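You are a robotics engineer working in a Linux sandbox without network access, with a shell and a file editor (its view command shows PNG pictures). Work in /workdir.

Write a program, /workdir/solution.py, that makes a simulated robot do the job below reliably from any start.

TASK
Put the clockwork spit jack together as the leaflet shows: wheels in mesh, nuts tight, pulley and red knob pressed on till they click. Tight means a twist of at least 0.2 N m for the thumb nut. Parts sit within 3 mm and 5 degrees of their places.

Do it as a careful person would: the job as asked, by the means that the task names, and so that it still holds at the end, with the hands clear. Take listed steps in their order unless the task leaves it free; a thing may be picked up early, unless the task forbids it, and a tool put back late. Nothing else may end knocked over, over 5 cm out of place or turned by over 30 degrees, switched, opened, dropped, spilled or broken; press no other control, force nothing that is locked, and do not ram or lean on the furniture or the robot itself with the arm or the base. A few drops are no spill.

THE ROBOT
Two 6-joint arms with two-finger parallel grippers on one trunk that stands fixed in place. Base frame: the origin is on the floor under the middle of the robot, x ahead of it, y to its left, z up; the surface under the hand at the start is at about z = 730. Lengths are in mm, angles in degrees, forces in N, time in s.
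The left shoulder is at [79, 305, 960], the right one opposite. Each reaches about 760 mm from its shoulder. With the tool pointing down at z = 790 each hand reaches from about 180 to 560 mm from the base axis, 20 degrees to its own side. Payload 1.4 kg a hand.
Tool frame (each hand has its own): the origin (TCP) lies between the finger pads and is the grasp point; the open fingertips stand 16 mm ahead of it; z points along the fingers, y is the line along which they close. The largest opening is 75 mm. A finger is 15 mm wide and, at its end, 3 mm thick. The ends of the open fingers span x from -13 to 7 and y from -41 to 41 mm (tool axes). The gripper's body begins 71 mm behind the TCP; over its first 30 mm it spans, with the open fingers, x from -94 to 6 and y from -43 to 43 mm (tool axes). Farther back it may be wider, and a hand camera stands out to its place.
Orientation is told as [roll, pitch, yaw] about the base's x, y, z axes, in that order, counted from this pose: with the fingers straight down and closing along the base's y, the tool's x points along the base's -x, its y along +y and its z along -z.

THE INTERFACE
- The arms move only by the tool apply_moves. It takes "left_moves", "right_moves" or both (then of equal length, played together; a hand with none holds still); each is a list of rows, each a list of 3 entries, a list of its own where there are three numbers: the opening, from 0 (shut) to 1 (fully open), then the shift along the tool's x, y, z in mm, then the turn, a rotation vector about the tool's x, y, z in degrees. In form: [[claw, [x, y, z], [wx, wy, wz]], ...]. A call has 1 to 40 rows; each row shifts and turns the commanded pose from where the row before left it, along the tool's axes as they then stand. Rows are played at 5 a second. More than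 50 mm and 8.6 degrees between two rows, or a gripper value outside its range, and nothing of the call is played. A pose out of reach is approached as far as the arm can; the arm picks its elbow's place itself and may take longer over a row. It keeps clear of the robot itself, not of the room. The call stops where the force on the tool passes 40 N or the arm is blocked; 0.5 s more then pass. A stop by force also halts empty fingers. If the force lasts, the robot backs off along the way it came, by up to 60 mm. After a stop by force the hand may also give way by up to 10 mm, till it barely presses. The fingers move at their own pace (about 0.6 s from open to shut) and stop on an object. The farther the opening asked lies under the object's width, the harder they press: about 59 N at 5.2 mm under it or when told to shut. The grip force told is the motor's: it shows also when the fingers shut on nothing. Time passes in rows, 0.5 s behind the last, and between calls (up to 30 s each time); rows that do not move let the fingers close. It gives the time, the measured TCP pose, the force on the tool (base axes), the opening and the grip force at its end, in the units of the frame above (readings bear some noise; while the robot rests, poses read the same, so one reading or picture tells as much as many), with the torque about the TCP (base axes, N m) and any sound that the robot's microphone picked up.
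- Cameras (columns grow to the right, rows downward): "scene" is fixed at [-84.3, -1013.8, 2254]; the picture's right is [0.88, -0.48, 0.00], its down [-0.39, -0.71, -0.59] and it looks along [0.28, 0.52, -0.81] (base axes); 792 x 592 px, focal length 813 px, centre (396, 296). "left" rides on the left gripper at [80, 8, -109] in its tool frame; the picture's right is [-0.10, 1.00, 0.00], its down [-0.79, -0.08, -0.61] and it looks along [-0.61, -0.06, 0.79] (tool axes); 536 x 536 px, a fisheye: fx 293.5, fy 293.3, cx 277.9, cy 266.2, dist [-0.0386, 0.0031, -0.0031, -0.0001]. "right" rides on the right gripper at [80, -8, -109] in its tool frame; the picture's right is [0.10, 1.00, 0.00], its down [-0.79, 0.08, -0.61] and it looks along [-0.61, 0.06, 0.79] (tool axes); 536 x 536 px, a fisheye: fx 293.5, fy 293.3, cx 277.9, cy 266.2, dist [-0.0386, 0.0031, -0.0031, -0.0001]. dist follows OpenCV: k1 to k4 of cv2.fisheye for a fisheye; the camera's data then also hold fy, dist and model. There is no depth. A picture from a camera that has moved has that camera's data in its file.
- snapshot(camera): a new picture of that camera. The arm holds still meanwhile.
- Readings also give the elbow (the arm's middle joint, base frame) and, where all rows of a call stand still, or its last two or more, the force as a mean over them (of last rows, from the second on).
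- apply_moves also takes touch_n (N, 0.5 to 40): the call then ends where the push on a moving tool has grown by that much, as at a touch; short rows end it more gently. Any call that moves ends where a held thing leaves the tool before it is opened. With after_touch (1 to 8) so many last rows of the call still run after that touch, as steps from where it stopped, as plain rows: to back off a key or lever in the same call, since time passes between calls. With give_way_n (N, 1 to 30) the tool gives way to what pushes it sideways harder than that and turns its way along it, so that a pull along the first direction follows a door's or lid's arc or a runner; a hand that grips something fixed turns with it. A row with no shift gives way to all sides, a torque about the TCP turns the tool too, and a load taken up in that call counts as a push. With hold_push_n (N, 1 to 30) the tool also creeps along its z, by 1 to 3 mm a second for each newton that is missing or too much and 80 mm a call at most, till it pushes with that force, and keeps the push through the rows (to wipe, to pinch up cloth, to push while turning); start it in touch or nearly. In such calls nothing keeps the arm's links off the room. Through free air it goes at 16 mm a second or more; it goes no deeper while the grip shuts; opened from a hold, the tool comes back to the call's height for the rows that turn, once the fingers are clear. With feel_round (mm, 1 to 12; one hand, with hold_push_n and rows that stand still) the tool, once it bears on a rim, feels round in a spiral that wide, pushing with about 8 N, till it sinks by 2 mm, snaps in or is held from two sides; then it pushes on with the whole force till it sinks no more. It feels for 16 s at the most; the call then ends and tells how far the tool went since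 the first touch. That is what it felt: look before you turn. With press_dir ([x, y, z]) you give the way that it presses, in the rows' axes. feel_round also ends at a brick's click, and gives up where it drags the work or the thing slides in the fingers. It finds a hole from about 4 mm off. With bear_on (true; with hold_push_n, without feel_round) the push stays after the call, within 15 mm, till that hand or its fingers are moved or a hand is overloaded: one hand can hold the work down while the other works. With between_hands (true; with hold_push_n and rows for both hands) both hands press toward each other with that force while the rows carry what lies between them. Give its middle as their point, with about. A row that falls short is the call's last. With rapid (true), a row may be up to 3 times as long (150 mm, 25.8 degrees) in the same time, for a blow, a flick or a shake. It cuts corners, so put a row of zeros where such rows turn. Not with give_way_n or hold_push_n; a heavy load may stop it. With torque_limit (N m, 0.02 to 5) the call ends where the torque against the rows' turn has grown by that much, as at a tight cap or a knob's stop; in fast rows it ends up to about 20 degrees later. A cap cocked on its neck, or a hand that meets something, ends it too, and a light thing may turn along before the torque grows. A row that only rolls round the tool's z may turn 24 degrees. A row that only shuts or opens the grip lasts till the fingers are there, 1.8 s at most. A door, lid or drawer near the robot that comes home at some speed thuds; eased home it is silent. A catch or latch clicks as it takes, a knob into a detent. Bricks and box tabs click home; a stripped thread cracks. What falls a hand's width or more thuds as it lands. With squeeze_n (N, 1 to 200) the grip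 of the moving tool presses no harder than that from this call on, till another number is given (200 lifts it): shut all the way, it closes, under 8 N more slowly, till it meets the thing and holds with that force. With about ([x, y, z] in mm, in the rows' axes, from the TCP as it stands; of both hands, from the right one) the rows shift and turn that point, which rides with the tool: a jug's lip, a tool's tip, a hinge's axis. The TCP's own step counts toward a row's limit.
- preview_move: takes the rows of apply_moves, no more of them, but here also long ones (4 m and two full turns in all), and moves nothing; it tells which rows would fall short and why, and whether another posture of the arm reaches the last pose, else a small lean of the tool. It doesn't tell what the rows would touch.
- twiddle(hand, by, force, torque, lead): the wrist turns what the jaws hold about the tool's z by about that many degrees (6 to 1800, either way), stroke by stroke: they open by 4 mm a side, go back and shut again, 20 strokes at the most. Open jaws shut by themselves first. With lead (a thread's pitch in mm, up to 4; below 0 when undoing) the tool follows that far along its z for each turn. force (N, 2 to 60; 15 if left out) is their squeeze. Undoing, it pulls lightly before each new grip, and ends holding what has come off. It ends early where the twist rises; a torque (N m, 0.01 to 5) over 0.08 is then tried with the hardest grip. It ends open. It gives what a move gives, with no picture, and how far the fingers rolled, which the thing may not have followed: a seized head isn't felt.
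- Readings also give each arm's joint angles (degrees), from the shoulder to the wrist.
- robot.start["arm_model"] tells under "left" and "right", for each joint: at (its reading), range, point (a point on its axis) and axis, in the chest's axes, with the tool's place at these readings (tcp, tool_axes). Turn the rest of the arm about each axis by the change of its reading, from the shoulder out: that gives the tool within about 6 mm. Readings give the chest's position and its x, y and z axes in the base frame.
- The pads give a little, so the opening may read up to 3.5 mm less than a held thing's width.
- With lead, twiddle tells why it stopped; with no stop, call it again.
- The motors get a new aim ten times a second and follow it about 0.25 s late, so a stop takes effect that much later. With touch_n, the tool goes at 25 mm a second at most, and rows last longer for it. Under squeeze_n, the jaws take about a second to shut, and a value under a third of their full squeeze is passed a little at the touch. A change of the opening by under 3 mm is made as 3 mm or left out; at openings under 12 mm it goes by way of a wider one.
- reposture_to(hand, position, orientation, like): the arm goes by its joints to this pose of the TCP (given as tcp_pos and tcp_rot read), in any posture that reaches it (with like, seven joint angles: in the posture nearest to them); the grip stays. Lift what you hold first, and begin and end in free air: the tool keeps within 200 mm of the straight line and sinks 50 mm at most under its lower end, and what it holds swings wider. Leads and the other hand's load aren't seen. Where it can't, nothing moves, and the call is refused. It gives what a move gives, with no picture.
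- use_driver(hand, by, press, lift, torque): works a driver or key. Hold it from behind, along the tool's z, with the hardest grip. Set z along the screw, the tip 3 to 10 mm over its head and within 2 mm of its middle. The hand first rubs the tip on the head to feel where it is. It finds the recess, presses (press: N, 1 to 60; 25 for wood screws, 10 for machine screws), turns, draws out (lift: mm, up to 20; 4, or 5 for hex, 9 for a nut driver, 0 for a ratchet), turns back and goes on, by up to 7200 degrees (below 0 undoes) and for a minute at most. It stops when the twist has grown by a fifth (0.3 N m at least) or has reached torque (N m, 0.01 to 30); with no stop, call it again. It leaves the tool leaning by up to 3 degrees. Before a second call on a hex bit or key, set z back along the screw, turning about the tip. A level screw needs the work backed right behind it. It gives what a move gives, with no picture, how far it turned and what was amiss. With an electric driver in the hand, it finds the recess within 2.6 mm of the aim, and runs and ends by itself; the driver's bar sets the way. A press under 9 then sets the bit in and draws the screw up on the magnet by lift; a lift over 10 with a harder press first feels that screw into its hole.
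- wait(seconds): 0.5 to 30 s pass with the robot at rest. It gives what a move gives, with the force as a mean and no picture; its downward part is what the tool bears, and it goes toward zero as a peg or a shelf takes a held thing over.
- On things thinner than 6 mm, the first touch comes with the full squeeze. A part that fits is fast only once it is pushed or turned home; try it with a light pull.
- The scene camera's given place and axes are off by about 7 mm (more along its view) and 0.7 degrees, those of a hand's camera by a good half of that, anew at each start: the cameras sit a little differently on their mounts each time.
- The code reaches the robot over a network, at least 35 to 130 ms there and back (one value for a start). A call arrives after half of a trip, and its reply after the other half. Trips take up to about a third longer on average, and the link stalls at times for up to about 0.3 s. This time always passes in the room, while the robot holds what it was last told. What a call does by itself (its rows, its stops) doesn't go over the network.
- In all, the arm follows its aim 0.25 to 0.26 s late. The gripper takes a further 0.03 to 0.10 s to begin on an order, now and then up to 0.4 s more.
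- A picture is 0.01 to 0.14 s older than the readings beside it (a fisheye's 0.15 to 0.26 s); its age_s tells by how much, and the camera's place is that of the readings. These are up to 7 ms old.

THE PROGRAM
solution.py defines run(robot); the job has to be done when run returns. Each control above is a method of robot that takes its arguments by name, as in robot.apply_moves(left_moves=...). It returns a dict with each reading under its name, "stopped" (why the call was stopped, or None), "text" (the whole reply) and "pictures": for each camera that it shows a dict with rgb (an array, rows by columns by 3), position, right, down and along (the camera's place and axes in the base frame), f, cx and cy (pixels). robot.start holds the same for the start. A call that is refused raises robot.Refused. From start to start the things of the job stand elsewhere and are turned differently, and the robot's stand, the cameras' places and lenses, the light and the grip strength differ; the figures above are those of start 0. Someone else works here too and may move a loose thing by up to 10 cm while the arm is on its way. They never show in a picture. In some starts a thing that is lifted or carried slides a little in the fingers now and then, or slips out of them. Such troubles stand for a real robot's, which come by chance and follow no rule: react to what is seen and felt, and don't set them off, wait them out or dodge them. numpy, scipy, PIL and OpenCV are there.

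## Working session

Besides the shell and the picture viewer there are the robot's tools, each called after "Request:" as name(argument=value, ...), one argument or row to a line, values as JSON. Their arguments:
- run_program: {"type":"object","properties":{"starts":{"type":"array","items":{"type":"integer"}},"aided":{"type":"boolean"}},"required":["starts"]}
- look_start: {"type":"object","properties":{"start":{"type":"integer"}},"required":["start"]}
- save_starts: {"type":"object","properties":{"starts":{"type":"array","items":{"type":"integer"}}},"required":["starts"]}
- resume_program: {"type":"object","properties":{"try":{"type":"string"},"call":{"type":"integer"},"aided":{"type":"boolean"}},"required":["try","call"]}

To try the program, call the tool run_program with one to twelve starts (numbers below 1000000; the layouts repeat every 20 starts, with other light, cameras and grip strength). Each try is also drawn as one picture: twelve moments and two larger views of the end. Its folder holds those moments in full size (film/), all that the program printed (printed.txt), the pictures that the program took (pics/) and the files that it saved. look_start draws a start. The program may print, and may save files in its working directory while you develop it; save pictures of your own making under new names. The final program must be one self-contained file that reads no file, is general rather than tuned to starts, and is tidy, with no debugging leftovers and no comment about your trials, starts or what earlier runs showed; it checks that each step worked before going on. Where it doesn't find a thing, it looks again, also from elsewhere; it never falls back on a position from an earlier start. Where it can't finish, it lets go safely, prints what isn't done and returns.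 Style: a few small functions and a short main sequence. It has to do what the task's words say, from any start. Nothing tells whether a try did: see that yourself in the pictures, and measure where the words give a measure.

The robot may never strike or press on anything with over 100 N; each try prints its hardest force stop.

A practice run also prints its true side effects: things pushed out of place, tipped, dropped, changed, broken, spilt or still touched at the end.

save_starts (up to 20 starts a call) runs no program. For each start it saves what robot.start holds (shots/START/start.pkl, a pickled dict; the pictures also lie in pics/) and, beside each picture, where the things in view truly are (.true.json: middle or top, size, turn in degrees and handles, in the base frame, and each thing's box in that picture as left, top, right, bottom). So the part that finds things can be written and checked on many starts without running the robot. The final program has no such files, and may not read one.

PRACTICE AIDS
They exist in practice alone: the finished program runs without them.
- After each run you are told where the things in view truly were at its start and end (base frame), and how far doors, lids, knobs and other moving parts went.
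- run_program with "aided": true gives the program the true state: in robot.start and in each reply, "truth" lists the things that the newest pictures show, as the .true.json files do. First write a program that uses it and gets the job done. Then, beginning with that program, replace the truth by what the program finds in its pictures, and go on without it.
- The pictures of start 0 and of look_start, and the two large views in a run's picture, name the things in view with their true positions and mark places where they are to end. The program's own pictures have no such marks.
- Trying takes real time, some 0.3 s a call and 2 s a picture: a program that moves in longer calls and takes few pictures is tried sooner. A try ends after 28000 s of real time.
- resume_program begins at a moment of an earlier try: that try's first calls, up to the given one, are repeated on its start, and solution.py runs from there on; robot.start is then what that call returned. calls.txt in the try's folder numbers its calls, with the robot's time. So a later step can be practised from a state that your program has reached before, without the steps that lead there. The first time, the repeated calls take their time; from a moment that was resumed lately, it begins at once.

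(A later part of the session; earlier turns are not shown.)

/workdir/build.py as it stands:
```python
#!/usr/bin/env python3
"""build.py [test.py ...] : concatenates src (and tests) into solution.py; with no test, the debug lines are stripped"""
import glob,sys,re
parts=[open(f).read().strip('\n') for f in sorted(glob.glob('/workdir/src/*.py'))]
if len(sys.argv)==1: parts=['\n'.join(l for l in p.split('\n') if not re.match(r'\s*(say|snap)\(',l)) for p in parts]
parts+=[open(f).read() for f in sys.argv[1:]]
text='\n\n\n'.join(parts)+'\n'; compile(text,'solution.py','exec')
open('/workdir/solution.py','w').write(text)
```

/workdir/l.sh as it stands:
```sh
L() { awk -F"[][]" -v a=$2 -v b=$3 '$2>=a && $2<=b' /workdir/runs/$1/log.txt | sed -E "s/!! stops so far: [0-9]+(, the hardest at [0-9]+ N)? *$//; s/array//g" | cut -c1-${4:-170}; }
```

```bash
cd /workdir && . ./l.sh; L 055_start76 136 162 200; echo; L 055_start76 200 222 170 | grep '##'; echo; L 055_start76 646 680 170 | grep '##'; echo;  L 055_start76 796 900 170 | grep '##' | head -40; echo; L 055_start69 295 350 170 | grep '##' | head -30; grep '## found' runs/055_start76/log.txt | head -20
```

```text
[136] l 0 anchor [589.6, 410.0, 892.6] F [-0.7, -0.2, -0.1] M [0.01, 0.01, 0.01] w 75.0 0.1 
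[137] l 25  [537.8, -8.7, 861.4] F [0.0, 0.2, 1.0] M [0.02, 0.01, -0.01] w 20.2 0.1 
[138] ## approach frame left 2062 [ 1.5 -1.5  0.4 -0.   0.1 -0. ] 6 [-12.4  11.4  49.6] [-0.1 -0.3 -0.9]
[138] ## way in [0. 0. 0.]
[139] l 7  [536.8, -11.7, 804.9] F [0.1, -0.6, 0.6] M [0.01, 0.01, -0.03] w 20.2 0.1 
[140] l 2  [539.4, -6.0, 804.1] F [3.6, -1.9, -1.4] M [0.02, -0.03, 0.02] w 20.2 0.1 
[141] l 2  [539.0, -5.7, 806.0] F [-2.8, 0.3, 0.3] M [0.0, -0.02, -0.02] w 20.2 0.0 
[142] l 2  [541.5, -6.6, 805.4] F [-3.7, 1.5, 0.3] M [0.0, -0.02, -0.02] w 20.2 0.1 
[143] l 3  [540.0, -6.2, 790.5] F [-5.8, 2.7, 0.4] M [0.02, -0.01, 0.02] w 20.2 0.0 
[144] l 2  [543.8, -8.7, 795.3] F [-0.1, -0.2, -0.7] M [0.0, 0.04, -0.01] w 20.2 0.1 
[145] l 2  [540.9, -8.0, 796.3] F [5.1, -1.2, -1.9] M [-0.01, 0.04, 0.01] w 20.2 0.1 
[145] ## at [ 0.4 -0.6 -1.6] [-0.1  0.1 -0.6  0.2 -0.2  0. ]
[146] l 1 {'squeeze_n': 60} [539.5, -7.2, 795.8] F [0.8, -0.5, 0.2] M [-0.18, -0.31, 0.08] w 5.8 55.0 
[146] ## next False 1.6 0
[146] ## next False 1.6 0
[147] l 0 anchor [539.4, -7.4, 795.9] F [0.3, -0.3, -0.7] M [-0.23, -0.26, 0.01] w 5.8 54.8 
[148] l 37  [326.6, -9.8, 854.4] F [4.4, -3.5, -12.6] M [0.16, -0.16, 0.02] w 5.8 55.0 !! left hand out of reach, approached as far as the arm can: row 28 (row 28: joint 4 at its end (1 is at the shou
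[149] l 0 anchor [328.1, -11.3, 852.5] F [3.2, -1.9, -13.5] M [0.16, -0.14, -0.04] w 5.8 55.1 
[149] ## TROUBLE travel [14.  -8.6 53.3 -0.2 -1.8  8.3]
[150] l 1  [329.9, -10.9, 852.0] F [-2.0, 1.3, -13.2] M [0.14, -0.16, -0.01] w 5.8 54.6 
[151] l 4  [333.0, -7.3, 876.6] F [-0.4, -0.2, -12.6] M [0.17, -0.19, -0.03] w 5.8 54.5 
[152] l 14  [316.1, -3.5, 796.4] F [0.1, -0.2, -11.7] M [0.15, -0.12, 0.01] w 5.8 55.1 
[153] ## in hand (0.77, 2094, ([ 0.9, -0.2,  0.4,  0. , -0. , -0.2])) (0.77, 2100, ([ 0.9, -0.2,  0.5,  0. , -0. , -0.3])) 
[154] l 2  [317.3, -2.2, 785.4] F [-4.1, 3.3, -10.8] M [0.1, -0.14, 0.02] w 5.8 55.7 
[155] l 5  [319.3, -3.2, 783.8] F [1.2, -1.3, -8.6] M [0.46, 0.0, 0.01] w 5.8 54.7 
[156] l 3  [320.3, -4.0, 783.9] F [-3.2, 1.7, -11.2] M [0.08, -0.13, -0.02] w 5.8 55.1 
[156] ## down [ 3.2 -3.1  5.2 -0.3 -0.3 -0.1] [ -3.2   1.7 -11.2]
[157] l 1  [320.6, -4.9, 781.8] F [2.6, -2.7, -1.8] M [-0.08, 0.01, 0.0] w 5.8 55.1 
[158] l 1  [320.9, -4.4, 781.3] F [0.8, -0.2, -0.5] M [0.0, 0.01, 0.01] w 21.8 0.1 
[159] l 11  [320.8, -0.8, 844.3] F [-0.5, 0.1, -0.8] M [0.01, -0.06, 0.03] w 21.8 0.1 
[160] ## jack 0.76 [ 0.7  0.5  3.4 -0.1  0.2  0.1]
[160] ## ===== s0 clock 392.9 cpu 66 MB 392 11:58
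[160] ## plan spring barrel 0 cost 1.2 0.8 1
[161] l 0 anchor [321.5, -2.4, 845.8] F [0.3, 0.3, -0.6] M [-0.01, -0.02, 0.03] w 21.8 0.2 
[162] l 30  [534.6, 108.8, 823.6] F [-0.5, -0.2, 0.7] M [-0.02, 0.04, 0.01] w 29.8 0.0 

[200] ## jack 0.65 [-1.  -0.8 -1.7 -0.2  0.  -0.4]
[200] ## jack 0.66 [-4.   1.6 -1.8 -0.   0.2 -0.3]
[200] ## jack 0.67 [-1.1  0.7 -2.2  0.   0.2  0. ]
[200] ## jack 0.71 [-2.6  0.2 -1.6 -0.   0.1 -0.2]
[200] ## height spring barrel 4 [(0.43, 0.5), (0.41, 0.6), (0.26, 2.0), (0.23, 6.5), (0.15, 9.8)] [-0.  -0.4  0.5 -0.1  0.2  1.4]
[200] ## ===== s1 clock 474.1 cpu 69 MB 392 11:59
[200] ## plan large wheel 0 cost 2.6 0.9 1
[204] ## approach large wheel left 149 [ 9.7 -0.9  1.3 -0.   0.   0. ] 15.6 [-1.6  0.  52.4] [ 0.3  0.  -0.9]
[204] ## TROUBLE the large wheel isn't where it was
[216] ## inspect large wheel 133 ((0.4863067897848622, 0.09865095086427156), 0)
[216] ## plan large wheel 0 cost 1.3 2.9 1
[219] ## approach large wheel left 121 [-3.  1. -1. -0. -0.  0.] 15.6 [-1.9  0.  52.3] [ 0.5  0.  -0.9]
[219] ## way in [0. 0. 0.]

[646] ## jack 0.59 [ 0.5 -0.9  1.7 -0.3 -0.3 -0. ]
[646] ## height thumb nut 1 [(0.48, -1.2), (0.3, -0.1), (0.14, 5.7), (0.09, 9.3), (0.16, 12.3)] [ 0.  -0.6 -1.2  0.1 -0.1 -0.1]
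[646] ## ===== s9 clock 1321.3 cpu 96 MB 412 12:11
[646] ## plan thumb nut 0 cost 1.5 0.8 1
[651] ## approach thumb nut right 0 False 25.2 [-1.3  0.  19.9] [ 0.2  0.  -1. ]
[651] ## TROUBLE the thumb nut isn't where it was
[663] ## inspect thumb nut 0 False
[663] ## TROUBLE the thumb nut isn't where it was
[675] ## review bell 242
[675] ## review pulley 162
[675] ## review key 95
[675] ## review red knob 80
[675] ## way up thumb nut 0 4 [70. 32.]
[675] ## found thumb nut 104 [ 561.8 -336.8  749.2] 0
[675] ## plan thumb nut 0 cost 1.5 0.8 1
[679] ## approach thumb nut right 102 [-1.2 -1.4 -0.4  0.   0.1  0. ] 25.2 [-1.3  0.  19.9] [ 0.2  0.  -1. ]
[679] ## way in [0. 0. 0.]

[796] ## jack 0.56 [-1.1 -1.5  1.4  0.   0.1  0.2]
[796] ## height thumb nut 1 [(0.42, 0.0), (0.32, 1.1), (0.24, 4.7), (0.19, 8.5), (0.16, 12.6)] [ 0.  -0.1  0.  -0.1  0.1 -0.2]
[796] ## ===== s10 clock 1668.5 cpu 104 MB 416 12:17
[810] ## way up thumb nut 92 4 [16. 19.]
[810] ## way up thumb nut 95 4 [17. 15.]
[810] ## inspect thumb nut 25 ((0.5035990546030282, 1.519563834492542), 94)
[810] ## plan thumb nut 94 cost 2.6 12.9 55
[813] ## approach thumb nut right 22 [-0.8 -1.3  0.   1.3 -0.1 -1.7] 25.2 [-10.5   0.   13.4] [ 1.   0.  -0.2]
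[813] ## way in [0. 0. 0.]
[817] ## at [-1.2  0.1  0.2] [-0.  -0.1  0.  -0.1  0.1 -0. ]
[820] ## in hand (0.15, 36, ([-0.9, -0. ,  0.3,  0. , -0.2, -0. ])) (0.24, 52, ([-7.5, -0. ,  8.6,  0. , -3.7,  0. ])) SLID
[820] ## TROUBLE the thumb nut may sit badly in the fingers
[821] ## in hand (0.24, 47, ([-0.1,  0.1, -0. , -0. ,  0.2, -0.1])) (0.25, 36, ([-0.3,  0.1,  0.5, -0. ,  4.3,  0.1])) 
[822] ## next False 0.5 89
[825] ## in hand (0.28, 65, ([-0.1, -0.1, -0.1,  0. ,  0.3,  0.1])) (0.29, 65, ([-1. ,  0.1,  1.4, -0.1,  2.4,  0.4])) 
[828] ## down [-3.5 -1.7 -8.8 -0.  -0.  -0.1] [ 4.1  1.4 -0.2]
[843] ## way up thumb nut 88 4 [48. 21.]
[843] ## way up thumb nut 88 4 [46. 18.]
[843] ## inspect thumb nut 62 ((1.3254461942356655, 176.86229606219155), 88)
[843] ## plan thumb nut 88 cost 2.2 8.4 55
[847] ## approach thumb nut right 40 [ 0.9 -0.5  0.1  0.3  0.   1.1] 25.2 [-8.5  0.  16.9] [ 0.9  0.  -0.5]
[847] ## way in [0. 0. 0.]
[851] ## at [-0.7 -0.  -0.3] [ 0.  -0.  -0.2 -0.  -0.2 -0. ]
[854] ## in hand (0.46, 43, ([-0.2, -0.1, -0.4,  0. ,  0.6, -0.1])) (0.42, 44, ([-0. , -0.1, -0.9,  0. , -1.3, -0.1])) 
[854] ## next False 8.5 15
[858] ## in hand (0.58, 57, ([ 0.4,  0. , -0.4,  0. ,  0.7, -0.2])) (0.55, 57, ([ 2.1, -0.2, -3.4,  0.1,  0.5, -0.2])) 
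[860] ## down [ 0.9  0.5  0.4 -0.  -0.6  0.2] [-0.7  0.4  1. ]
[876] ## way up thumb nut 0 4 [84. 30.]
[876] ## way up thumb nut 0 4 [84. 33.]
[876] ## inspect thumb nut 99 ((2.202694341835316, 14.99177575862257), 0)
[876] ## plan thumb nut 0 cost 1.5 0.7 1
[879] ## approach thumb nut right 99 [ 0.9  0.5 -0.3 -0.   0.1  0. ] 25.2 [-1.3  0.  19.9] [ 0.2  0.  -1. ]
[879] ## way in [0. 0. 0.]
[886] ## at [ 0.7 -0.4  0.8] [ 0.  -0.3  0.2 -0.3 -0.  -0. ]
[889] ## in hand (0.63, 127, ([-0.2,  0.3,  0.2, -0. ,  2.2, -0.1])) (0.75, 130, ([ 0.1,  0.3,  0.2, -0. ,  4.1, -0.1])) 
[889] ## next True 0.7 0
[889] ## next True 0.7 0
[892] ## in hand (0.44, 85, ([ 0.3, -0.1, -0.2, -0. ,  0.9,  0. ])) (0.47, 89, ([ 1.8, -0.3, -1.9,  0. ,  2.3, -0. ])) 
[892] ## jack 0.58 [ 0.9 -1.5  1.5  0.1 -0.2 -0. ]
[897] ## tap [0. 0.] 0.0 [ 1.1  1.1 -6.4] [ 0.5 -0.3  5.6] 9.28

[295] ## jack 0.62 [ 0.2 -0.3  0.1 -0.1 -0.  -0.2]
[295] ## jack 0.55 [ 0.3  0.  -1.1 -0.1 -0.  -0. ]
[295] ## jack 0.63 [ 0.1 -1.  -0.  -0.  -0.1 -0. ]
[295] ## jack 0.49 [ 1.1 -1.4 -0.3 -0.1 -0.1 -0.1]
[295] ## height fly 4 [(0.28, -0.2), (0.28, 0.3), (0.13, 5.5), (0.22, 10.6), (0.22, 11.1)] [ 0.   0.2  0.3 -0.1 -0.3  0.1]
[295] ## ===== s4 clock 680.0 cpu 90 MB 420 12:02
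[310] ## inspect pillar 0 False
[310] ## TROUBLE the pillar isn't where it was
[322] ## review pillar 122
[322] ## review pawl 54
[322] ## found pillar 60 [287.5 457.  738.1] 90
[334] ## inspect pillar 62 ((0.44754152644943146, 0.7004272731319994), 90)
[334] ## plan pillar 90 cost 4.3 5.8 54
[337] ## approach pillar left 65 [-0.8  0.2  0.4 -0.  -0.7  0.6] 15.6 [-10.7   0.   50.5] [ 0.9  0.  -0.5]
[337] ## way in [0. 0. 0.]
[340] ## at [ 0.  -0.1 -0.2] [ 0.  -0.1 -0.  -0.  -0.   0.1]
[343] ## in hand (0.34, 114, ([-1.1, -1.1,  0.5,  0.5, -0.5,  0.2])) (0.36, 158, ([-13.3,  -1.2,  14.4,   0.4, -10.3,  -1.4])) 
[343] ## next False 5.8 0
[347] ## in hand (0.59, 122, ([ 0.2,  1.1, -0.2, -0.4,  0.1,  0.5])) (0.55, 116, ([ 2.8,  1.3, -5. , -0.5,  9.5,  0.7])) 
[349] ## down [ 3.5  1.1  0.6 -0.2 -0.9  0.4] [-1.5  0.3  3.7]
[135] ## found bridge 809 [ 600.1 -331.2  776.2] 0
[135] ## found spring barrel 265 [534.5 126.8 769.7] 0
[135] ## found bell 201 [ 500.2 -142.4  756.3] 0
[135] ## found large wheel 103 [622.3 297.9 777.1] 0
[135] ## found small wheel 100 [458.5 257.7 769.8] 0
[135] ## found fly 115 [557.4 420.4 769.5] 0
[135] ## found pillar 135 [599.  219.9 769.8] 0
[135] ## found pulley 138 [ 495.6 -323.4  748.2] 0
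[135] ## found thumb nut 103 [ 511.8 -274.7  748.9] 0
[135] ## found pillar 99 [575.8 356.8 769.5] 0
[135] ## found pillar 82 [400.3 363.4 758.1] 0
[135] ## found key 82 [ 420.6 -253.   751.2] 0
[135] ## found ratchet 56 [523.6 286.5 746.2] 0
[135] ## found pawl 70 [485.8 375.6 746.4] 0
[135] ## found thumb nut 39 [ 509.5 -472.4  743. ] 93
[135] ## found red knob 66 [ 494.5 -408.1  749.6] 0
[135] ## found thumb nut 31 [ 413.9 -162.6  743. ] 89
[675] ## found thumb nut 104 [ 561.8 -336.8  749.2] 0
```

```bash
cd /workdir && . ./l.sh; L 055_start64 160 232 190; grep '## found' runs/055_start69/log.txt | head -20
```

```text
[160] ## jack 0.71 [-1.8 -1.9  2.2  0.2 -0.   0.7]
[160] ## ===== s0 clock 413.8 cpu 74 MB 403 11:59
[160] ## plan spring barrel 0 cost 1.5 3.2 1
[161] r 0 anchor [320.7, 8.7, 850.7] F [-0.1, -0.3, -1.9] M [0.0, 0.02, -0.01] w 21.6 0.0 
[162] r 38  [298.5, -474.1, 929.0] F [0.4, 0.9, -0.8] M [-0.03, 0.0, 0.02] w 21.6 0.0 
[163] l 0 anchor [302.4, 472.8, 931.7] F [1.5, -0.1, 0.4] M [0.01, 0.0, -0.02] w 74.5 0.0 
[164] l 40  [625.5, 144.6, 850.7] F [1.1, -0.2, 0.4] M [-0.05, 0.05, -0.04] w 30.0 0.0 
[165] l 8  [622.0, 104.7, 809.6] F [3.3, -0.2, 0.1] M [-0.01, 0.04, -0.06] w 30.0 0.1 
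[166] ## approach spring barrel left 261 [-0.8 -0.  -0.2  0.1  0.  -0. ] 16 [-3.5  0.  50.6] [ 0.5  0.  -0.9]
[166] ## way in [0. 0. 0.]
[167] l 1  [627.7, 106.6, 812.1] F [-2.0, 0.4, -0.8] M [-0.03, -0.01, -0.03] w 30.0 0.1 
[168] l 2  [629.1, 107.9, 811.9] F [5.2, -1.7, -1.0] M [0.04, 0.0, 0.04] w 30.0 0.1 
[169] l 2  [628.3, 108.6, 810.0] F [4.7, -0.9, -0.6] M [0.01, -0.02, 0.01] w 30.0 0.0 
[170] l 2  [627.4, 107.2, 809.3] F [3.8, -2.2, -0.3] M [0.0, 0.01, 0.05] w 30.0 0.1 
[171] l 4  [624.3, 106.8, 791.7] F [0.9, -1.4, 1.1] M [0.0, 0.03, 0.0] w 30.0 0.1 
[172] l 2  [624.1, 106.2, 792.6] F [3.3, 0.0, -1.1] M [-0.01, 0.0, -0.03] w 30.0 0.1 
[173] l 2  [629.3, 102.8, 801.3] F [-0.5, 1.1, -0.8] M [0.04, -0.01, -0.02] w 30.0 0.0 
[174] l 2  [625.1, 105.8, 789.6] F [-1.4, 0.3, 0.4] M [-0.01, 0.03, 0.02] w 30.0 0.0 
[174] ## at [ 0.5 -0.8  4.4] [-0.1 -0.7  1.  -0.5 -0.1 -0.1]
[175] l 1 {'squeeze_n': 60} [625.0, 105.5, 789.5] F [-3.8, 1.7, 0.7] M [-0.08, -0.03, 0.01] w 15.3 55.3 
[176] l 4  [623.8, 106.7, 812.7] F [-4.5, 1.6, -3.2] M [-0.05, -0.05, 0.05] w 15.3 55.4 
[177] ## in hand (0.47, 266, ([ 0.3, -0.2,  0.3,  0.1,  0.3, -0.1])) (0.47, 266, ([ 0.3, -0.2,  0.4,  0.1,  0.3, -0.1])) 
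[177] ## next True 3.1 0
[177] ## next True 3.1 0
[178] l 0 anchor [626.3, 106.6, 817.9] F [-5.9, 1.7, -2.8] M [-0.05, -0.01, -0.01] w 15.3 55.5 
[179] l 40  [589.9, 81.4, 890.9] F [-0.2, 1.3, -1.0] M [0.01, -0.03, 0.0] w 0.0 41.7 !! stopped in row 17 (left hand): the held thing left the tool; the commanded pose is now the measured on
[180] l 0 anchor [590.1, 81.8, 890.8] F [-0.9, -0.3, 0.0] M [0.0, -0.02, -0.01] w 0.0 41.7 
[180] ## TROUBLE the spring barrel has slipped out of the fingers
[181] l 1  [590.7, 83.3, 890.6] F [-0.3, 0.4, 0.5] M [0.04, 0.03, 0.01] w 0.0 42.3 
[182] l 1  [590.5, 82.9, 890.9] F [1.6, -1.0, 0.6] M [0.01, -0.01, 0.02] w 16.0 0.0 
[183] l 7  [589.4, 84.0, 924.4] F [-0.4, -0.7, -0.3] M [-0.02, -0.02, 0.04] w 16.0 0.1 
[184] l 0 anchor [589.8, 84.2, 926.2] F [-4.1, 0.7, -0.1] M [0.01, -0.02, 0.02] w 16.0 0.1 
[185] l 22  [550.7, 73.3, 851.4] F [2.5, -2.0, 0.1] M [-0.01, 0.05, 0.0] w 75.0 0.0 
[187] l 0 anchor [550.6, 73.4, 851.5] F [3.4, -1.1, -0.2] M [0.01, 0.0, 0.03] w 75.0 0.2 
[188] l 9  [558.1, 104.8, 865.5] F [3.2, -1.8, 0.1] M [0.01, -0.02, 0.01] w 75.0 0.1 
[190] l 0 anchor [558.1, 104.9, 865.4] F [2.4, -1.1, 0.2] M [0.03, -0.01, 0.04] w 75.0 0.2 
[191] l 36  [556.8, 118.0, 862.8] F [1.1, -1.2, -0.8] M [0.0, -0.01, 0.0] w 75.0 0.0 
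[193] l 0 anchor [556.9, 118.0, 862.8] F [-0.2, -0.5, -0.7] M [0.02, -0.02, -0.03] w 75.0 0.0 
[194] l 40  [514.0, 85.6, 825.9] F [-0.1, 0.3, -0.9] M [-0.05, 0.0, 0.01] w 75.0 0.0 
[195] l 21  [517.3, 19.5, 824.4] F [-0.4, -0.1, 1.5] M [0.01, 0.02, 0.02] w 75.0 0.1 
[196] ## review large wheel 105
[196] ## review ratchet 59
[196] ## found spring barrel 279 [610.   78.7 769.4] 0
[196] ## plan spring barrel 0 cost 1.4 3.2 1
[197] l 0 anchor [517.4, 19.6, 823.2] F [0.3, 0.5, 0.5] M [0.0, 0.03, 0.04] w 75.0 0.2 
[198] l 38  [611.4, 77.1, 822.7] F [0.1, -1.0, 1.4] M [0.04, 0.02, -0.04] w 30.4 0.0 
[199] ## approach spring barrel left 218 [-1.8 -0.4 -1.2  0.  -0.  -0. ] 16 [-3.5  0.  50.6] [ 0.5  0.  -0.9]
[199] ## way in [0. 0. 0.]
[200] l 2  [601.4, 74.0, 800.3] F [6.2, -1.9, -1.6] M [0.02, 0.05, -0.03] w 30.4 0.0 
[201] l 2  [601.5, 70.8, 799.1] F [-7.2, 2.5, -0.9] M [-0.05, -0.04, -0.04] w 30.4 0.1 
[202] l 2  [604.8, 75.1, 802.0] F [-2.2, 0.3, -1.1] M [-0.01, -0.03, 0.03] w 30.4 0.1 
[203] l 2  [610.2, 76.0, 810.2] F [1.5, -1.3, -1.3] M [-0.03, 0.01, -0.01] w 30.4 0.1 
[204] l 2  [606.6, 73.0, 807.8] F [0.6, 0.4, 0.6] M [0.01, 0.0, 0.04] w 30.4 0.0 
[205] l 4  [602.7, 72.7, 787.8] F [-1.6, 1.4, 1.1] M [0.0, 0.0, -0.01] w 30.4 0.1 
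[206] l 2  [606.5, 76.7, 790.9] F [2.1, -1.5, -1.7] M [0.0, 0.02, 0.02] w 30.4 0.0 
[207] l 2  [606.4, 74.7, 792.2] F [0.7, 0.2, -0.9] M [0.01, 0.0, -0.02] w 30.4 0.0 
[208] l 2  [607.6, 71.7, 795.4] F [0.3, -0.2, -0.6] M [-0.03, 0.0, 0.03] w 30.4 0.0 
[208] ## at [-1.3  0.3 -1.4] [-0.1 -0.2 -0.1 -0.1 -0.1  0. ]
[209] l 1 {'squeeze_n': 60} [607.9, 71.2, 795.8] F [2.2, -0.2, -0.2] M [-0.02, 0.01, 0.06] w 14.7 55.0 
[210] l 4  [608.2, 70.9, 817.0] F [2.4, -1.0, -3.0] M [0.04, -0.02, 0.0] w 14.7 55.3 
[211] ## in hand (0.49, 327, ([-1.5,  0.1, -0.3, -0.1,  0.2,  0.2])) (0.49, 325, ([-1.6,  0.1, -0.4, -0.1,  0.2,  0. ])) 
[211] ## next True 3.4 0
[211] ## next True 3.4 0
[212] l 0 anchor [608.1, 71.0, 817.4] F [2.8, -0.9, -2.9] M [0.03, -0.02, -0.02] w 14.7 55.7 
[213] l 40  [431.7, 27.5, 911.7] F [2.8, -0.7, -1.7] M [0.04, 0.0, 0.06] w 14.7 54.8 
[214] l 22  [308.7, 50.2, 895.1] F [1.2, 0.0, -1.9] M [0.01, 0.0, 0.05] w 14.7 54.9 
[215] ## in hand (0.37, 234, ([ 0.1,  0. , -0.1,  0. ,  0.1, -0.1])) (0.37, 234, ([ 0.1,  0. , -0.2,  0.1,  0.2, -0.1])) 
[215] ## jack 0.58 [ 0.8 -1.5  0.3 -0.2 -0.2  0.2]
[216] l 4  [307.2, 48.2, 881.7] F [0.7, 0.2, -0.5] M [0.02, 0.03, -0.02] w 14.7 54.9 
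[217] l 2  [309.0, 50.3, 882.8] F [1.4, -1.3, -1.6] M [0.0, -0.01, -0.01] w 14.7 54.5 
[218] l 2  [311.0, 49.6, 882.1] F [-1.5, 0.0, -2.6] M [0.0, 0.0, 0.04] w 14.7 55.3 
[219] l 5  [310.3, 50.1, 873.3] F [0.1, 0.5, -0.7] M [0.0, 0.05, -0.04] w 14.7 54.7 
[220] l 2  [309.4, 48.6, 869.5] F [0.3, -0.6, -0.6] M [0.0, 0.04, -0.02] w 14.7 54.8 
[220] ## tap [0. 0.] 0.0 [ 0.2 -0.2 -9.4] [ 0.3 -0.6 -0.6] 2277.7
[221] l 5  [309.2, 48.2, 856.1] F [0.5, 0.6, -1.8] M [0.02, 0.03, 0.0] w 14.7 55.0 
[221] ## slide 0 [0. 0.] 60 [ 0.4 -0.1 58.9] [0.2 0.3 0.1] [ 0.5  0.6 -1.8]
[222] l 4  [309.0, 47.9, 844.0] F [0.5, 0.1, -0.4] M [0.01, 0.08, 0.01] w 14.7 54.8 
[222] ## slide 0 [0. 0.] 48 [ 0.2 -0.3 46.9] [ 0.2  0.3 -0. ] [ 0.5  0.1 -0.4]
[223] l 4  [309.2, 48.0, 830.1] F [0.7, -0.5, -0.8] M [0.05, 0.02, 0.0] w 14.7 54.4 
[223] ## slide 0 [0. 0.] 36 [ 0.4 -0.4 33.1] [0.1 0.2 0. ] [ 0.7 -0.5 -0.8]
[224] l 4  [308.9, 47.2, 818.7] F [0.9, 0.7, -1.1] M [-0.01, 0.01, -0.03] w 14.7 55.3 
[224] ## slide 0 [0. 0.] 24 [ 0.2 -0.8 21.9] [ 0.3  0.4 -0.1] [ 0.9  0.7 -1.1]
[225] l 4  [308.3, 47.2, 807.2] F [1.0, 0.0, -0.5] M [0.01, 0.08, 0.0] w 14.7 55.1 
[225] ## slide 0 [0. 0.] 12 [-0.2 -0.7 10.5] [ 0.3  0.3 -0.1] [ 1.   0.  -0.5]
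[226] l 5  [308.9, 46.4, 795.4] F [-1.5, 2.8, 6.5] M [0.05, 0.14, -0.03] w 14.7 55.0 
[226] ## slide 0 [0. 0.] -4 [ 0.4 -1.7 -1.1] [0.  0.3 0.3] [-1.5  2.8  6.5]
[226] ## end [ 0.4 -1.7 -1.1  0.   0.3  0.3]
[227] l 1  [310.0, 47.7, 795.9] F [0.3, 0.4, -0.2] M [-0.05, -0.05, 0.01] w 14.7 55.6 
[228] l 1  [309.6, 47.3, 795.8] F [-0.2, 0.2, 0.0] M [0.01, -0.01, -0.02] w 29.8 0.0 
[229] l 5  [311.2, 46.9, 824.7] F [-1.3, -0.2, -1.3] M [-0.01, 0.0, 0.0] w 29.8 0.2 
[230] ## jack 0.61 [-0.5 -1.1 -0.9 -0.3 -0.  -0.1]
[230] ## height spring barrel 1 [(0.41, 0.7), (0.39, 0.9), (0.23, 5.7), (0.18, 7.1), (0.08, 11.6)] [ 0.2 -0.3  0.7 -0.4 -0.1 -0.4]
[230] ## ===== s1 clock 544.3 cpu 79 MB 416 12:01
[230] ## plan large wheel 0 cost 1.2 0.9 1
[231] l 0 anchor [311.6, 47.2, 825.7] F [0.8, 0.2, -1.5] M [-0.03, 0.03, 0.01] w 29.8 0.1 
[232] l 40  [550.5, 173.5, 858.4] F [-4.8, 0.4, -0.6] M [-0.03, -0.05, -0.06] w 29.8 0.0 
[134] ## found bridge 954 [ 538.7 -200.7  776.8] 0
[134] ## found spring barrel 220 [562.7 305.4 769.5] 0
[134] ## found bell 212 [470.7 -44.3 756.2] 0
[134] ## found pillar 134 [475.6 464.8 770. ] 0
[134] ## found key 142 [ 375.3 -267.9  762.4] 0
[134] ## found pillar 91 [517.5 575.1 758.1] 0
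[134] ## found large wheel 78 [366.4 194.3 765.5] 0
[134] ## found small wheel 77 [461.5 396.5 769.7] 0
[134] ## found fly 116 [452.5 293.4 769.7] 0
[134] ## found thumb nut 112 [395.3  89.8 748.9] 0
[134] ## found thumb nut 109 [ 456.7 -133.7  749. ] 0
[134] ## found ratchet 79 [407.4  27.7 746.2] 0
[134] ## found pulley 88 [ 361.7 -168.   743.1] 30
[134] ## found pawl 55 [394.7 319.  746.2] 0
[134] ## found thumb nut 53 [ 426.8 -331.2  737.5] 0
[134] ## found pillar 45 [333.4 380.8 738.7] 88
[134] ## found red knob 71 [ 456.6 -260.9  749.8] 0
[322] ## found pillar 60 [287.5 457.  738.1] 90
```

```bash
cd /workdir && python3 build.py && python3 lint.py; cp -r src src_056; python3 build.py t/common.py && wc -l solution.py; rm -f v/votes_*; df -h /workdir | tail -1
```

```text
lines 2122 longest [140, 140, 140, 140, 140] over 140: 0 longest fn [(21, 'play'), (24, 'tap_in'), (25, 'get_bearings'), (27, 'calibrate'), (27, 'route'), (30, 'screw_down')]
2228 solution.py
/dev/vda        252G   12G   70G  14% /
```

Request:
run_program(
  starts=[87,83,111,94,78,72],
)

```text
start 87: the program ran to its end; ended at 2347 s after 1126 calls; force stops 0; side effects: none; picture: runs/056_start87/film.png
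truly, at the start (base frame, mm): jack frame middle [641.0, -74.0, 790.0], turned 88.0 degrees; spring barrel middle [673.0, 123.0, 769.0], turned -6.0 degrees; large wheel middle [483.0, 195.0, 777.0], turned 94.0 degrees; small wheel middle [650.0, 276.0, 769.0], turned 128.0 degrees; fan fly middle [470.0, 340.0, 769.0], turned 171.0 degrees; steel pillar middle [646.0, 216.0, 770.0], turned -46.0 degrees; steel pillar middle [572.0, 290.0, 770.0], turned 47.0 degrees; steel pillar middle [466.0, 3.0, 770.0], turned 78.0 degrees; brass bridge middle [625.0, -407.0, 776.0], turned -90.0 degrees; ratchet middle [521.0, 292.0, 746.0], turned 101.0 degrees; steel pawl middle [485.0, -44.0, 746.0], turned 125.0 degrees; winding key middle [544.0, -152.0, 763.0], turned 94.0 degrees; bronze bell middle [476.0, -118.0, 757.0], turned -41.0 degrees; thumb nut middle [445.0, -274.0, 743.0], turned -87.0 degrees; thumb nut middle [539.0, -42.0, 749.0], turned -178.0 degrees; thumb nut middle [478.0, -220.0, 749.0], turned 28.0 degrees
truly, at the end (base frame, mm): jack frame middle [319.0, 2.0, 778.0], turned -90.0 degrees; spring barrel middle [319.0, 55.0, 771.0], turned -39.0 degrees; large wheel middle [329.0, 15.0, 779.0], turned 33.0 degrees; small wheel middle [312.0, -16.0, 770.0], turned 8.0 degrees; steel pillar middle [319.0, -87.0, 771.0], turned -169.0 degrees; steel pillar middle [279.0, 91.0, 771.0], turned -34.0 degrees; steel pillar middle [360.0, 90.0, 771.0], turned 47.0 degrees; brass bridge middle [319.0, 1.0, 821.0], turned -91.0 degrees; ratchet middle [319.0, 55.0, 808.0], turned 0.0 degrees; steel pawl middle [309.0, 75.0, 808.0], turned -116.0 degrees; winding key middle [319.0, 55.0, 834.0], turned 90.0 degrees; bronze bell middle [319.0, -42.0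, 823.0], turned -13.0 degrees; thumb nut middle [319.0, -88.0, 811.0], turned -82.0 degrees; thumb nut middle [360.0, 90.0, 811.0], turned 130.0 degrees; thumb nut middle [280.0, 90.0, 811.0], turned 44.0 degrees; boxwood pulley middle [329.0, 15.0, 812.0], turned -158.0 degrees
Trying again, as the fingers don't get round the pillar.

start 83: the program ran to its end; ended at 2524 s after 1184 calls; force stops 0; side effects: none; picture: runs/056_start83/film.png
truly, at the start (base frame, mm): jack frame middle [506.0, -23.0, 790.0], turned -90.0 degrees; spring barrel middle [519.0, 151.0, 769.0], turned 139.0 degrees; large wheel middle [443.0, 257.0, 777.0], turned -45.0 degrees; small wheel middle [444.0, 337.0, 769.0], turned -180.0 degrees; fan fly middle [542.0, 409.0, 769.0], turned -144.0 degrees; steel pillar middle [519.0, 352.0, 770.0], turned -171.0 degrees; steel pillar middle [563.0, 225.0, 770.0], turned 158.0 degrees; steel pillar middle [326.0, 278.0, 737.0], turned -88.0 degrees; brass bridge middle [534.0, -349.0, 776.0], turned -90.0 degrees; ratchet middle [356.0, 337.0, 741.0], turned -74.0 degrees; steel pawl middle [385.0, 407.0, 746.0], turned -30.0 degrees; winding key middle [379.0, -233.0, 763.0], turned -82.0 degrees; bronze bell middle [389.0, -47.0, 757.0], turned 131.0 degrees; thumb nut middle [455.0, -371.0, 749.0], turned -10.0 degrees; thumb nut middle [380.0, 52.0, 749.0], turned 75.0 degrees; thumb nut middle [453.0, -499.0, 737.0], turned -103.0 degrees
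truly, at the end (base frame, mm): jack frame middle [293.0, -7.0, 778.0], turned -90.0 degrees; spring barrel middle [293.0, 46.0, 771.0], turned 169.0 degrees; large wheel middle [303.0, 6.0, 779.0], turned -106.0 degrees; small wheel middle [287.0, -24.0, 770.0], turned 54.0 degrees; steel pillar middle [294.0, -96.0, 771.0], turned 90.0 degrees; steel pillar middle [334.0, 81.0, 771.0], turned 153.0 degrees; steel pillar middle [253.0, 82.0, 771.0], turned 70.0 degrees; brass bridge middle [293.0, -8.0, 821.0], turned -90.0 degrees; ratchet middle [293.0, 47.0, 808.0], turned -179.0 degrees; steel pawl middle [282.0, 66.0, 808.0], turned -114.0 degrees; winding key middle [294.0, 47.0, 834.0], turned -90.0 degrees; bronze bell middle [294.0, -51.0, 823.0], turned 143.0 degrees; thumb nut middle [253.0, 81.0, 811.0], turned 11.0 degrees; thumb nut middle [333.0, 81.0, 811.0], turned 85.0 degrees; thumb nut middle [294.0, -97.0, 811.0], turned -155.0 degrees; boxwood pulley middle [303.0, 6.0, 812.0], turned 7.0 degrees

start 111: the program ran to its end; ended at 2440 s after 1121 calls; force stops 0; side effects: none; picture: runs/056_start111/film.png
truly, at the start (base frame, mm): jack frame middle [606.0, -73.0, 790.0], turned -90.0 degrees; spring barrel middle [589.0, 105.0, 769.0], turned -90.0 degrees; large wheel middle [544.0, 202.0, 777.0], turned -15.0 degrees; small wheel middle [671.0, 207.0, 769.0], turned -152.0 degrees; fan fly middle [642.0, 321.0, 769.0], turned 132.0 degrees; steel pillar middle [482.0, -120.0, 770.0], turned -23.0 degrees; steel pillar middle [521.0, 66.0, 770.0], turned -125.0 degrees; steel pillar middle [455.0, 67.0, 758.0], turned 74.0 degrees; brass bridge middle [634.0, -399.0, 776.0], turned -90.0 degrees; ratchet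 middle [519.0, 339.0, 746.0], turned -88.0 degrees; steel pawl middle [458.0, 117.0, 734.0], turned -81.0 degrees; winding key middle [438.0, -487.0, 736.0], turned -88.0 degrees; bronze bell middle [566.0, -243.0, 757.0], turned -90.0 degrees; thumb nut middle [497.0, 12.0, 749.0], turned 90.0 degrees; thumb nut middle [482.0, -61.0, 749.0], turned 180.0 degrees; thumb nut middle [499.0, -384.0, 749.0], turned -144.0 degrees
truly, at the end (base frame, mm): jack frame middle [313.0, 4.0, 778.0], turned -89.0 degrees; spring barrel middle [313.0, 57.0, 771.0], turned -149.0 degrees; large wheel middle [322.0, 17.0, 779.0], turned -55.0 degrees; small wheel middle [307.0, -14.0, 770.0], turned 111.0 degrees; steel pillar middle [314.0, -86.0, 771.0], turned 7.0 degrees; steel pillar middle [272.0, 92.0, 771.0], turned 174.0 degrees; steel pillar middle [352.0, 93.0, 771.0], turned 112.0 degrees; brass bridge middle [313.0, 3.0, 821.0], turned -89.0 degrees; ratchet middle [312.0, 57.0, 808.0], turned -178.0 degrees; steel pawl middle [300.0, 77.0, 808.0], turned -115.0 degrees; winding key middle [312.0, 57.0, 834.0], turned -89.0 degrees; bronze bell middle [314.0, -40.0, 823.0], turned -113.0 degrees; thumb nut middle [352.0, 93.0, 811.0], turned 101.0 degrees; thumb nut middle [272.0, 92.0, 811.0], turned 179.0 degrees; thumb nut middle [314.0, -86.0, 811.0], turned 173.0 degrees; boxwood pulley middle [322.0, 17.0, 812.0], turned 29.0 degrees
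Trying again, as the thumb nut has slipped out of the fingers.
Trying again, as the fingers don't get round the pawl.
Trying again, as the bell has slipped out of the fingers.

start 94: the program ran to its end; ended at 2586 s after 1197 calls; force stops 0; side effects: none; picture: runs/056_start94/film.png
truly, at the start (base frame, mm): jack frame middle [556.0, 27.0, 790.0], turned -90.0 degrees; spring barrel middle [539.0, 205.0, 769.0], turned -90.0 degrees; large wheel middle [591.0, 310.0, 777.0], turned -24.0 degrees; small wheel middle [488.0, 308.0, 769.0], turned 19.0 degrees; fan fly middle [491.0, 477.0, 758.0], turned -32.0 degrees; steel pillar middle [414.0, 474.0, 758.0], turned 72.0 degrees; steel pillar middle [459.0, 120.0, 770.0], turned 137.0 degrees; steel pillar middle [478.0, 171.0, 770.0], turned -120.0 degrees; brass bridge middle [584.0, -299.0, 776.0], turned -90.0 degrees; ratchet middle [571.0, 425.0, 746.0], turned 56.0 degrees; steel pawl middle [437.0, 43.0, 746.0], turned -155.0 degrees; winding key middle [440.0, -449.0, 736.0], turned 20.0 degrees; bronze bell middle [449.0, -98.0, 757.0], turned 9.0 degrees; thumb nut middle [493.0, -222.0, 749.0], turned -136.0 degrees; thumb nut middle [404.0, -221.0, 737.0], turned -1.0 degrees; thumb nut middle [457.0, -362.0, 749.0], turned -105.0 degrees
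truly, at the end (base frame, mm): jack frame middle [321.0, 8.0, 778.0], turned -95.0 degrees; spring barrel middle [325.0, 61.0, 771.0], turned -129.0 degrees; large wheel middle [331.0, 20.0, 779.0], turned -112.0 degrees; small wheel middle [312.0, -9.0, 770.0], turned -111.0 degrees; fan fly middle [321.0, -39.0, 771.0], turned -58.0 degrees; steel pillar middle [313.0, -81.0, 771.0], turned -84.0 degrees; steel pillar middle [289.0, 100.0, 771.0], turned 143.0 degrees; brass bridge middle [321.0, 8.0, 821.0], turned -96.0 degrees; ratchet middle [326.0, 61.0, 808.0], turned -95.0 degrees; steel pawl middle [317.0, 83.0, 808.0], turned -121.0 degrees; winding key middle [326.0, 61.0, 834.0], turned 85.0 degrees; bronze bell middle [317.0, -35.0, 823.0], turned 32.0 degrees; thumb nut middle [289.0, 100.0, 811.0], turned -88.0 degrees; thumb nut middle [369.0, 92.0, 811.0], turned -39.0 degrees; thumb nut middle [313.0, -81.0, 811.0], turned -68.0 degrees; boxwood pulley middle [331.0, 20.0, 812.0], turned -164.0 degrees
Trying again, as the fingers don't get round the frame.
Trying again, as the frame isn't where it was.
Trying again, as the pulley doesn't click.

start 78: the program ran to its end; ended at 2604 s after 1208 calls; force stops 0; side effects: none; picture: runs/056_start78/film.png
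truly, at the start (base frame, mm): jack frame middle [556.0, -73.0, 790.0], turned -90.0 degrees; spring barrel middle [598.0, 121.0, 769.0], turned -154.0 degrees; large wheel middle [607.0, 221.0, 777.0], turned -147.0 degrees; small wheel middle [497.0, 73.0, 769.0], turned -86.0 degrees; fan fly middle [577.0, 338.0, 769.0], turned -33.0 degrees; steel pillar middle [536.0, 287.0, 770.0], turned -84.0 degrees; steel pillar middle [551.0, 380.0, 758.0], turned 100.0 degrees; steel pillar middle [501.0, 336.0, 770.0], turned -118.0 degrees; brass bridge middle [584.0, -399.0, 776.0], turned -90.0 degrees; ratchet middle [429.0, 114.0, 746.0], turned -42.0 degrees; steel pawl middle [462.0, -142.0, 746.0], turned -113.0 degrees; winding key middle [455.0, -545.0, 736.0], turned 179.0 degrees; bronze bell middle [516.0, -243.0, 757.0], turned -90.0 degrees; thumb nut middle [458.0, -277.0, 752.0], turned -149.0 degrees; thumb nut middle [453.0, -408.0, 749.0], turned -178.0 degrees; thumb nut middle [446.0, -341.0, 749.0], turned -90.0 degrees
truly, at the end (base frame, mm): jack frame middle [301.0, -20.0, 778.0], turned -89.0 degrees; spring barrel middle [299.0, 33.0, 771.0], turned -166.0 degrees; large wheel middle [309.0, -7.0, 779.0], turned 158.0 degrees; small wheel middle [294.0, -39.0, 770.0], turned 178.0 degrees; fan fly middle [307.0, -67.0, 771.0], turned -65.0 degrees; steel pillar middle [338.0, 69.0, 771.0], turned -129.0 degrees; steel pillar middle [303.0, -110.0, 771.0], turned -5.0 degrees; steel pillar middle [259.0, 67.0, 771.0], turned 136.0 degrees; brass bridge middle [301.0, -22.0, 821.0], turned -89.0 degrees; ratchet middle [299.0, 33.0, 808.0], turned -88.0 degrees; steel pawl middle [288.0, 52.0, 808.0], turned -114.0 degrees; winding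 key middle [299.0, 33.0, 834.0], turned -89.0 degrees; bronze bell middle [302.0, -65.0, 823.0], turned -46.0 degrees; thumb nut middle [339.0, 69.0, 811.0], turned 93.0 degrees; thumb nut middle [303.0, -110.0, 811.0], turned -176.0 degrees; thumb nut middle [259.0, 67.0, 811.0], turned -48.0 degrees
Trying again, as the spring barrel has slipped out of the fingers.
Trying again, as the key doesn't come to lie right.
Trying again, as the bell isn't where it was.
Trying again, as the bell isn't where it was.

start 72: the program ran to its end; ended at 2244 s after 982 calls; force stops 0; side effects: none; picture: runs/056_start72/film.png
truly, at the start (base frame, mm): jack frame middle [506.0, 77.0, 790.0], turned -90.0 degrees; spring barrel middle [551.0, 268.0, 769.0], turned -80.0 degrees; large wheel middle [389.0, 194.0, 777.0], turned -172.0 degrees; small wheel middle [477.0, 421.0, 769.0], turned 8.0 degrees; fan fly middle [541.0, 470.0, 769.0], turned -167.0 degrees; steel pillar middle [384.0, 297.0, 770.0], turned -72.0 degrees; steel pillar middle [413.0, 548.0, 737.0], turned -1.0 degrees; steel pillar middle [555.0, 512.0, 770.0], turned -9.0 degrees; brass bridge middle [534.0, -249.0, 776.0], turned -90.0 degrees; ratchet middle [391.0, 97.0, 746.0], turned -155.0 degrees; steel pawl middle [533.0, 422.0, 746.0], turned -47.0 degrees; winding key middle [445.0, -361.0, 763.0], turned 160.0 degrees; bronze bell middle [413.0, -108.0, 757.0], turned 85.0 degrees; thumb nut middle [359.0, -14.0, 740.0], turned -73.0 degrees; thumb nut middle [384.0, -174.0, 749.0], turned -150.0 degrees; thumb nut middle [397.0, 44.0, 749.0], turned 72.0 degrees
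truly, at the end (base frame, mm): jack frame middle [277.0, 8.0, 778.0], turned -89.0 degrees; spring barrel middle [276.0, 61.0, 771.0], turned -102.0 degrees; large wheel middle [286.0, 20.0, 779.0], turned 129.0 degrees; small wheel middle [270.0, -11.0, 770.0], turned -113.0 degrees; steel pillar middle [315.0, 96.0, 771.0], turned -70.0 degrees; steel pillar middle [235.0, 95.0, 771.0], turned -38.0 degrees; steel pillar middle [278.0, -82.0, 771.0], turned -112.0 degrees; brass bridge middle [277.0, 6.0, 821.0], turned -89.0 degrees; ratchet middle [276.0, 61.0, 808.0], turned 92.0 degrees; steel pawl middle [264.0, 80.0, 808.0], turned -114.0 degrees; winding key middle [276.0, 61.0, 834.0], turned -89.0 degrees; bronze bell middle [277.0, -37.0, 823.0], turned 115.0 degrees; thumb nut middle [278.0, -82.0, 811.0], turned -175.0 degrees; thumb nut middle [236.0, 95.0, 811.0], turned -170.0 degrees; thumb nut middle [316.0, 96.0, 811.0], turned 76.0 degrees; boxwood pulley middle [286.0, 20.0, 812.0], turned -176.0 degrees
Trying again, as the pillar isn't where it was.
```

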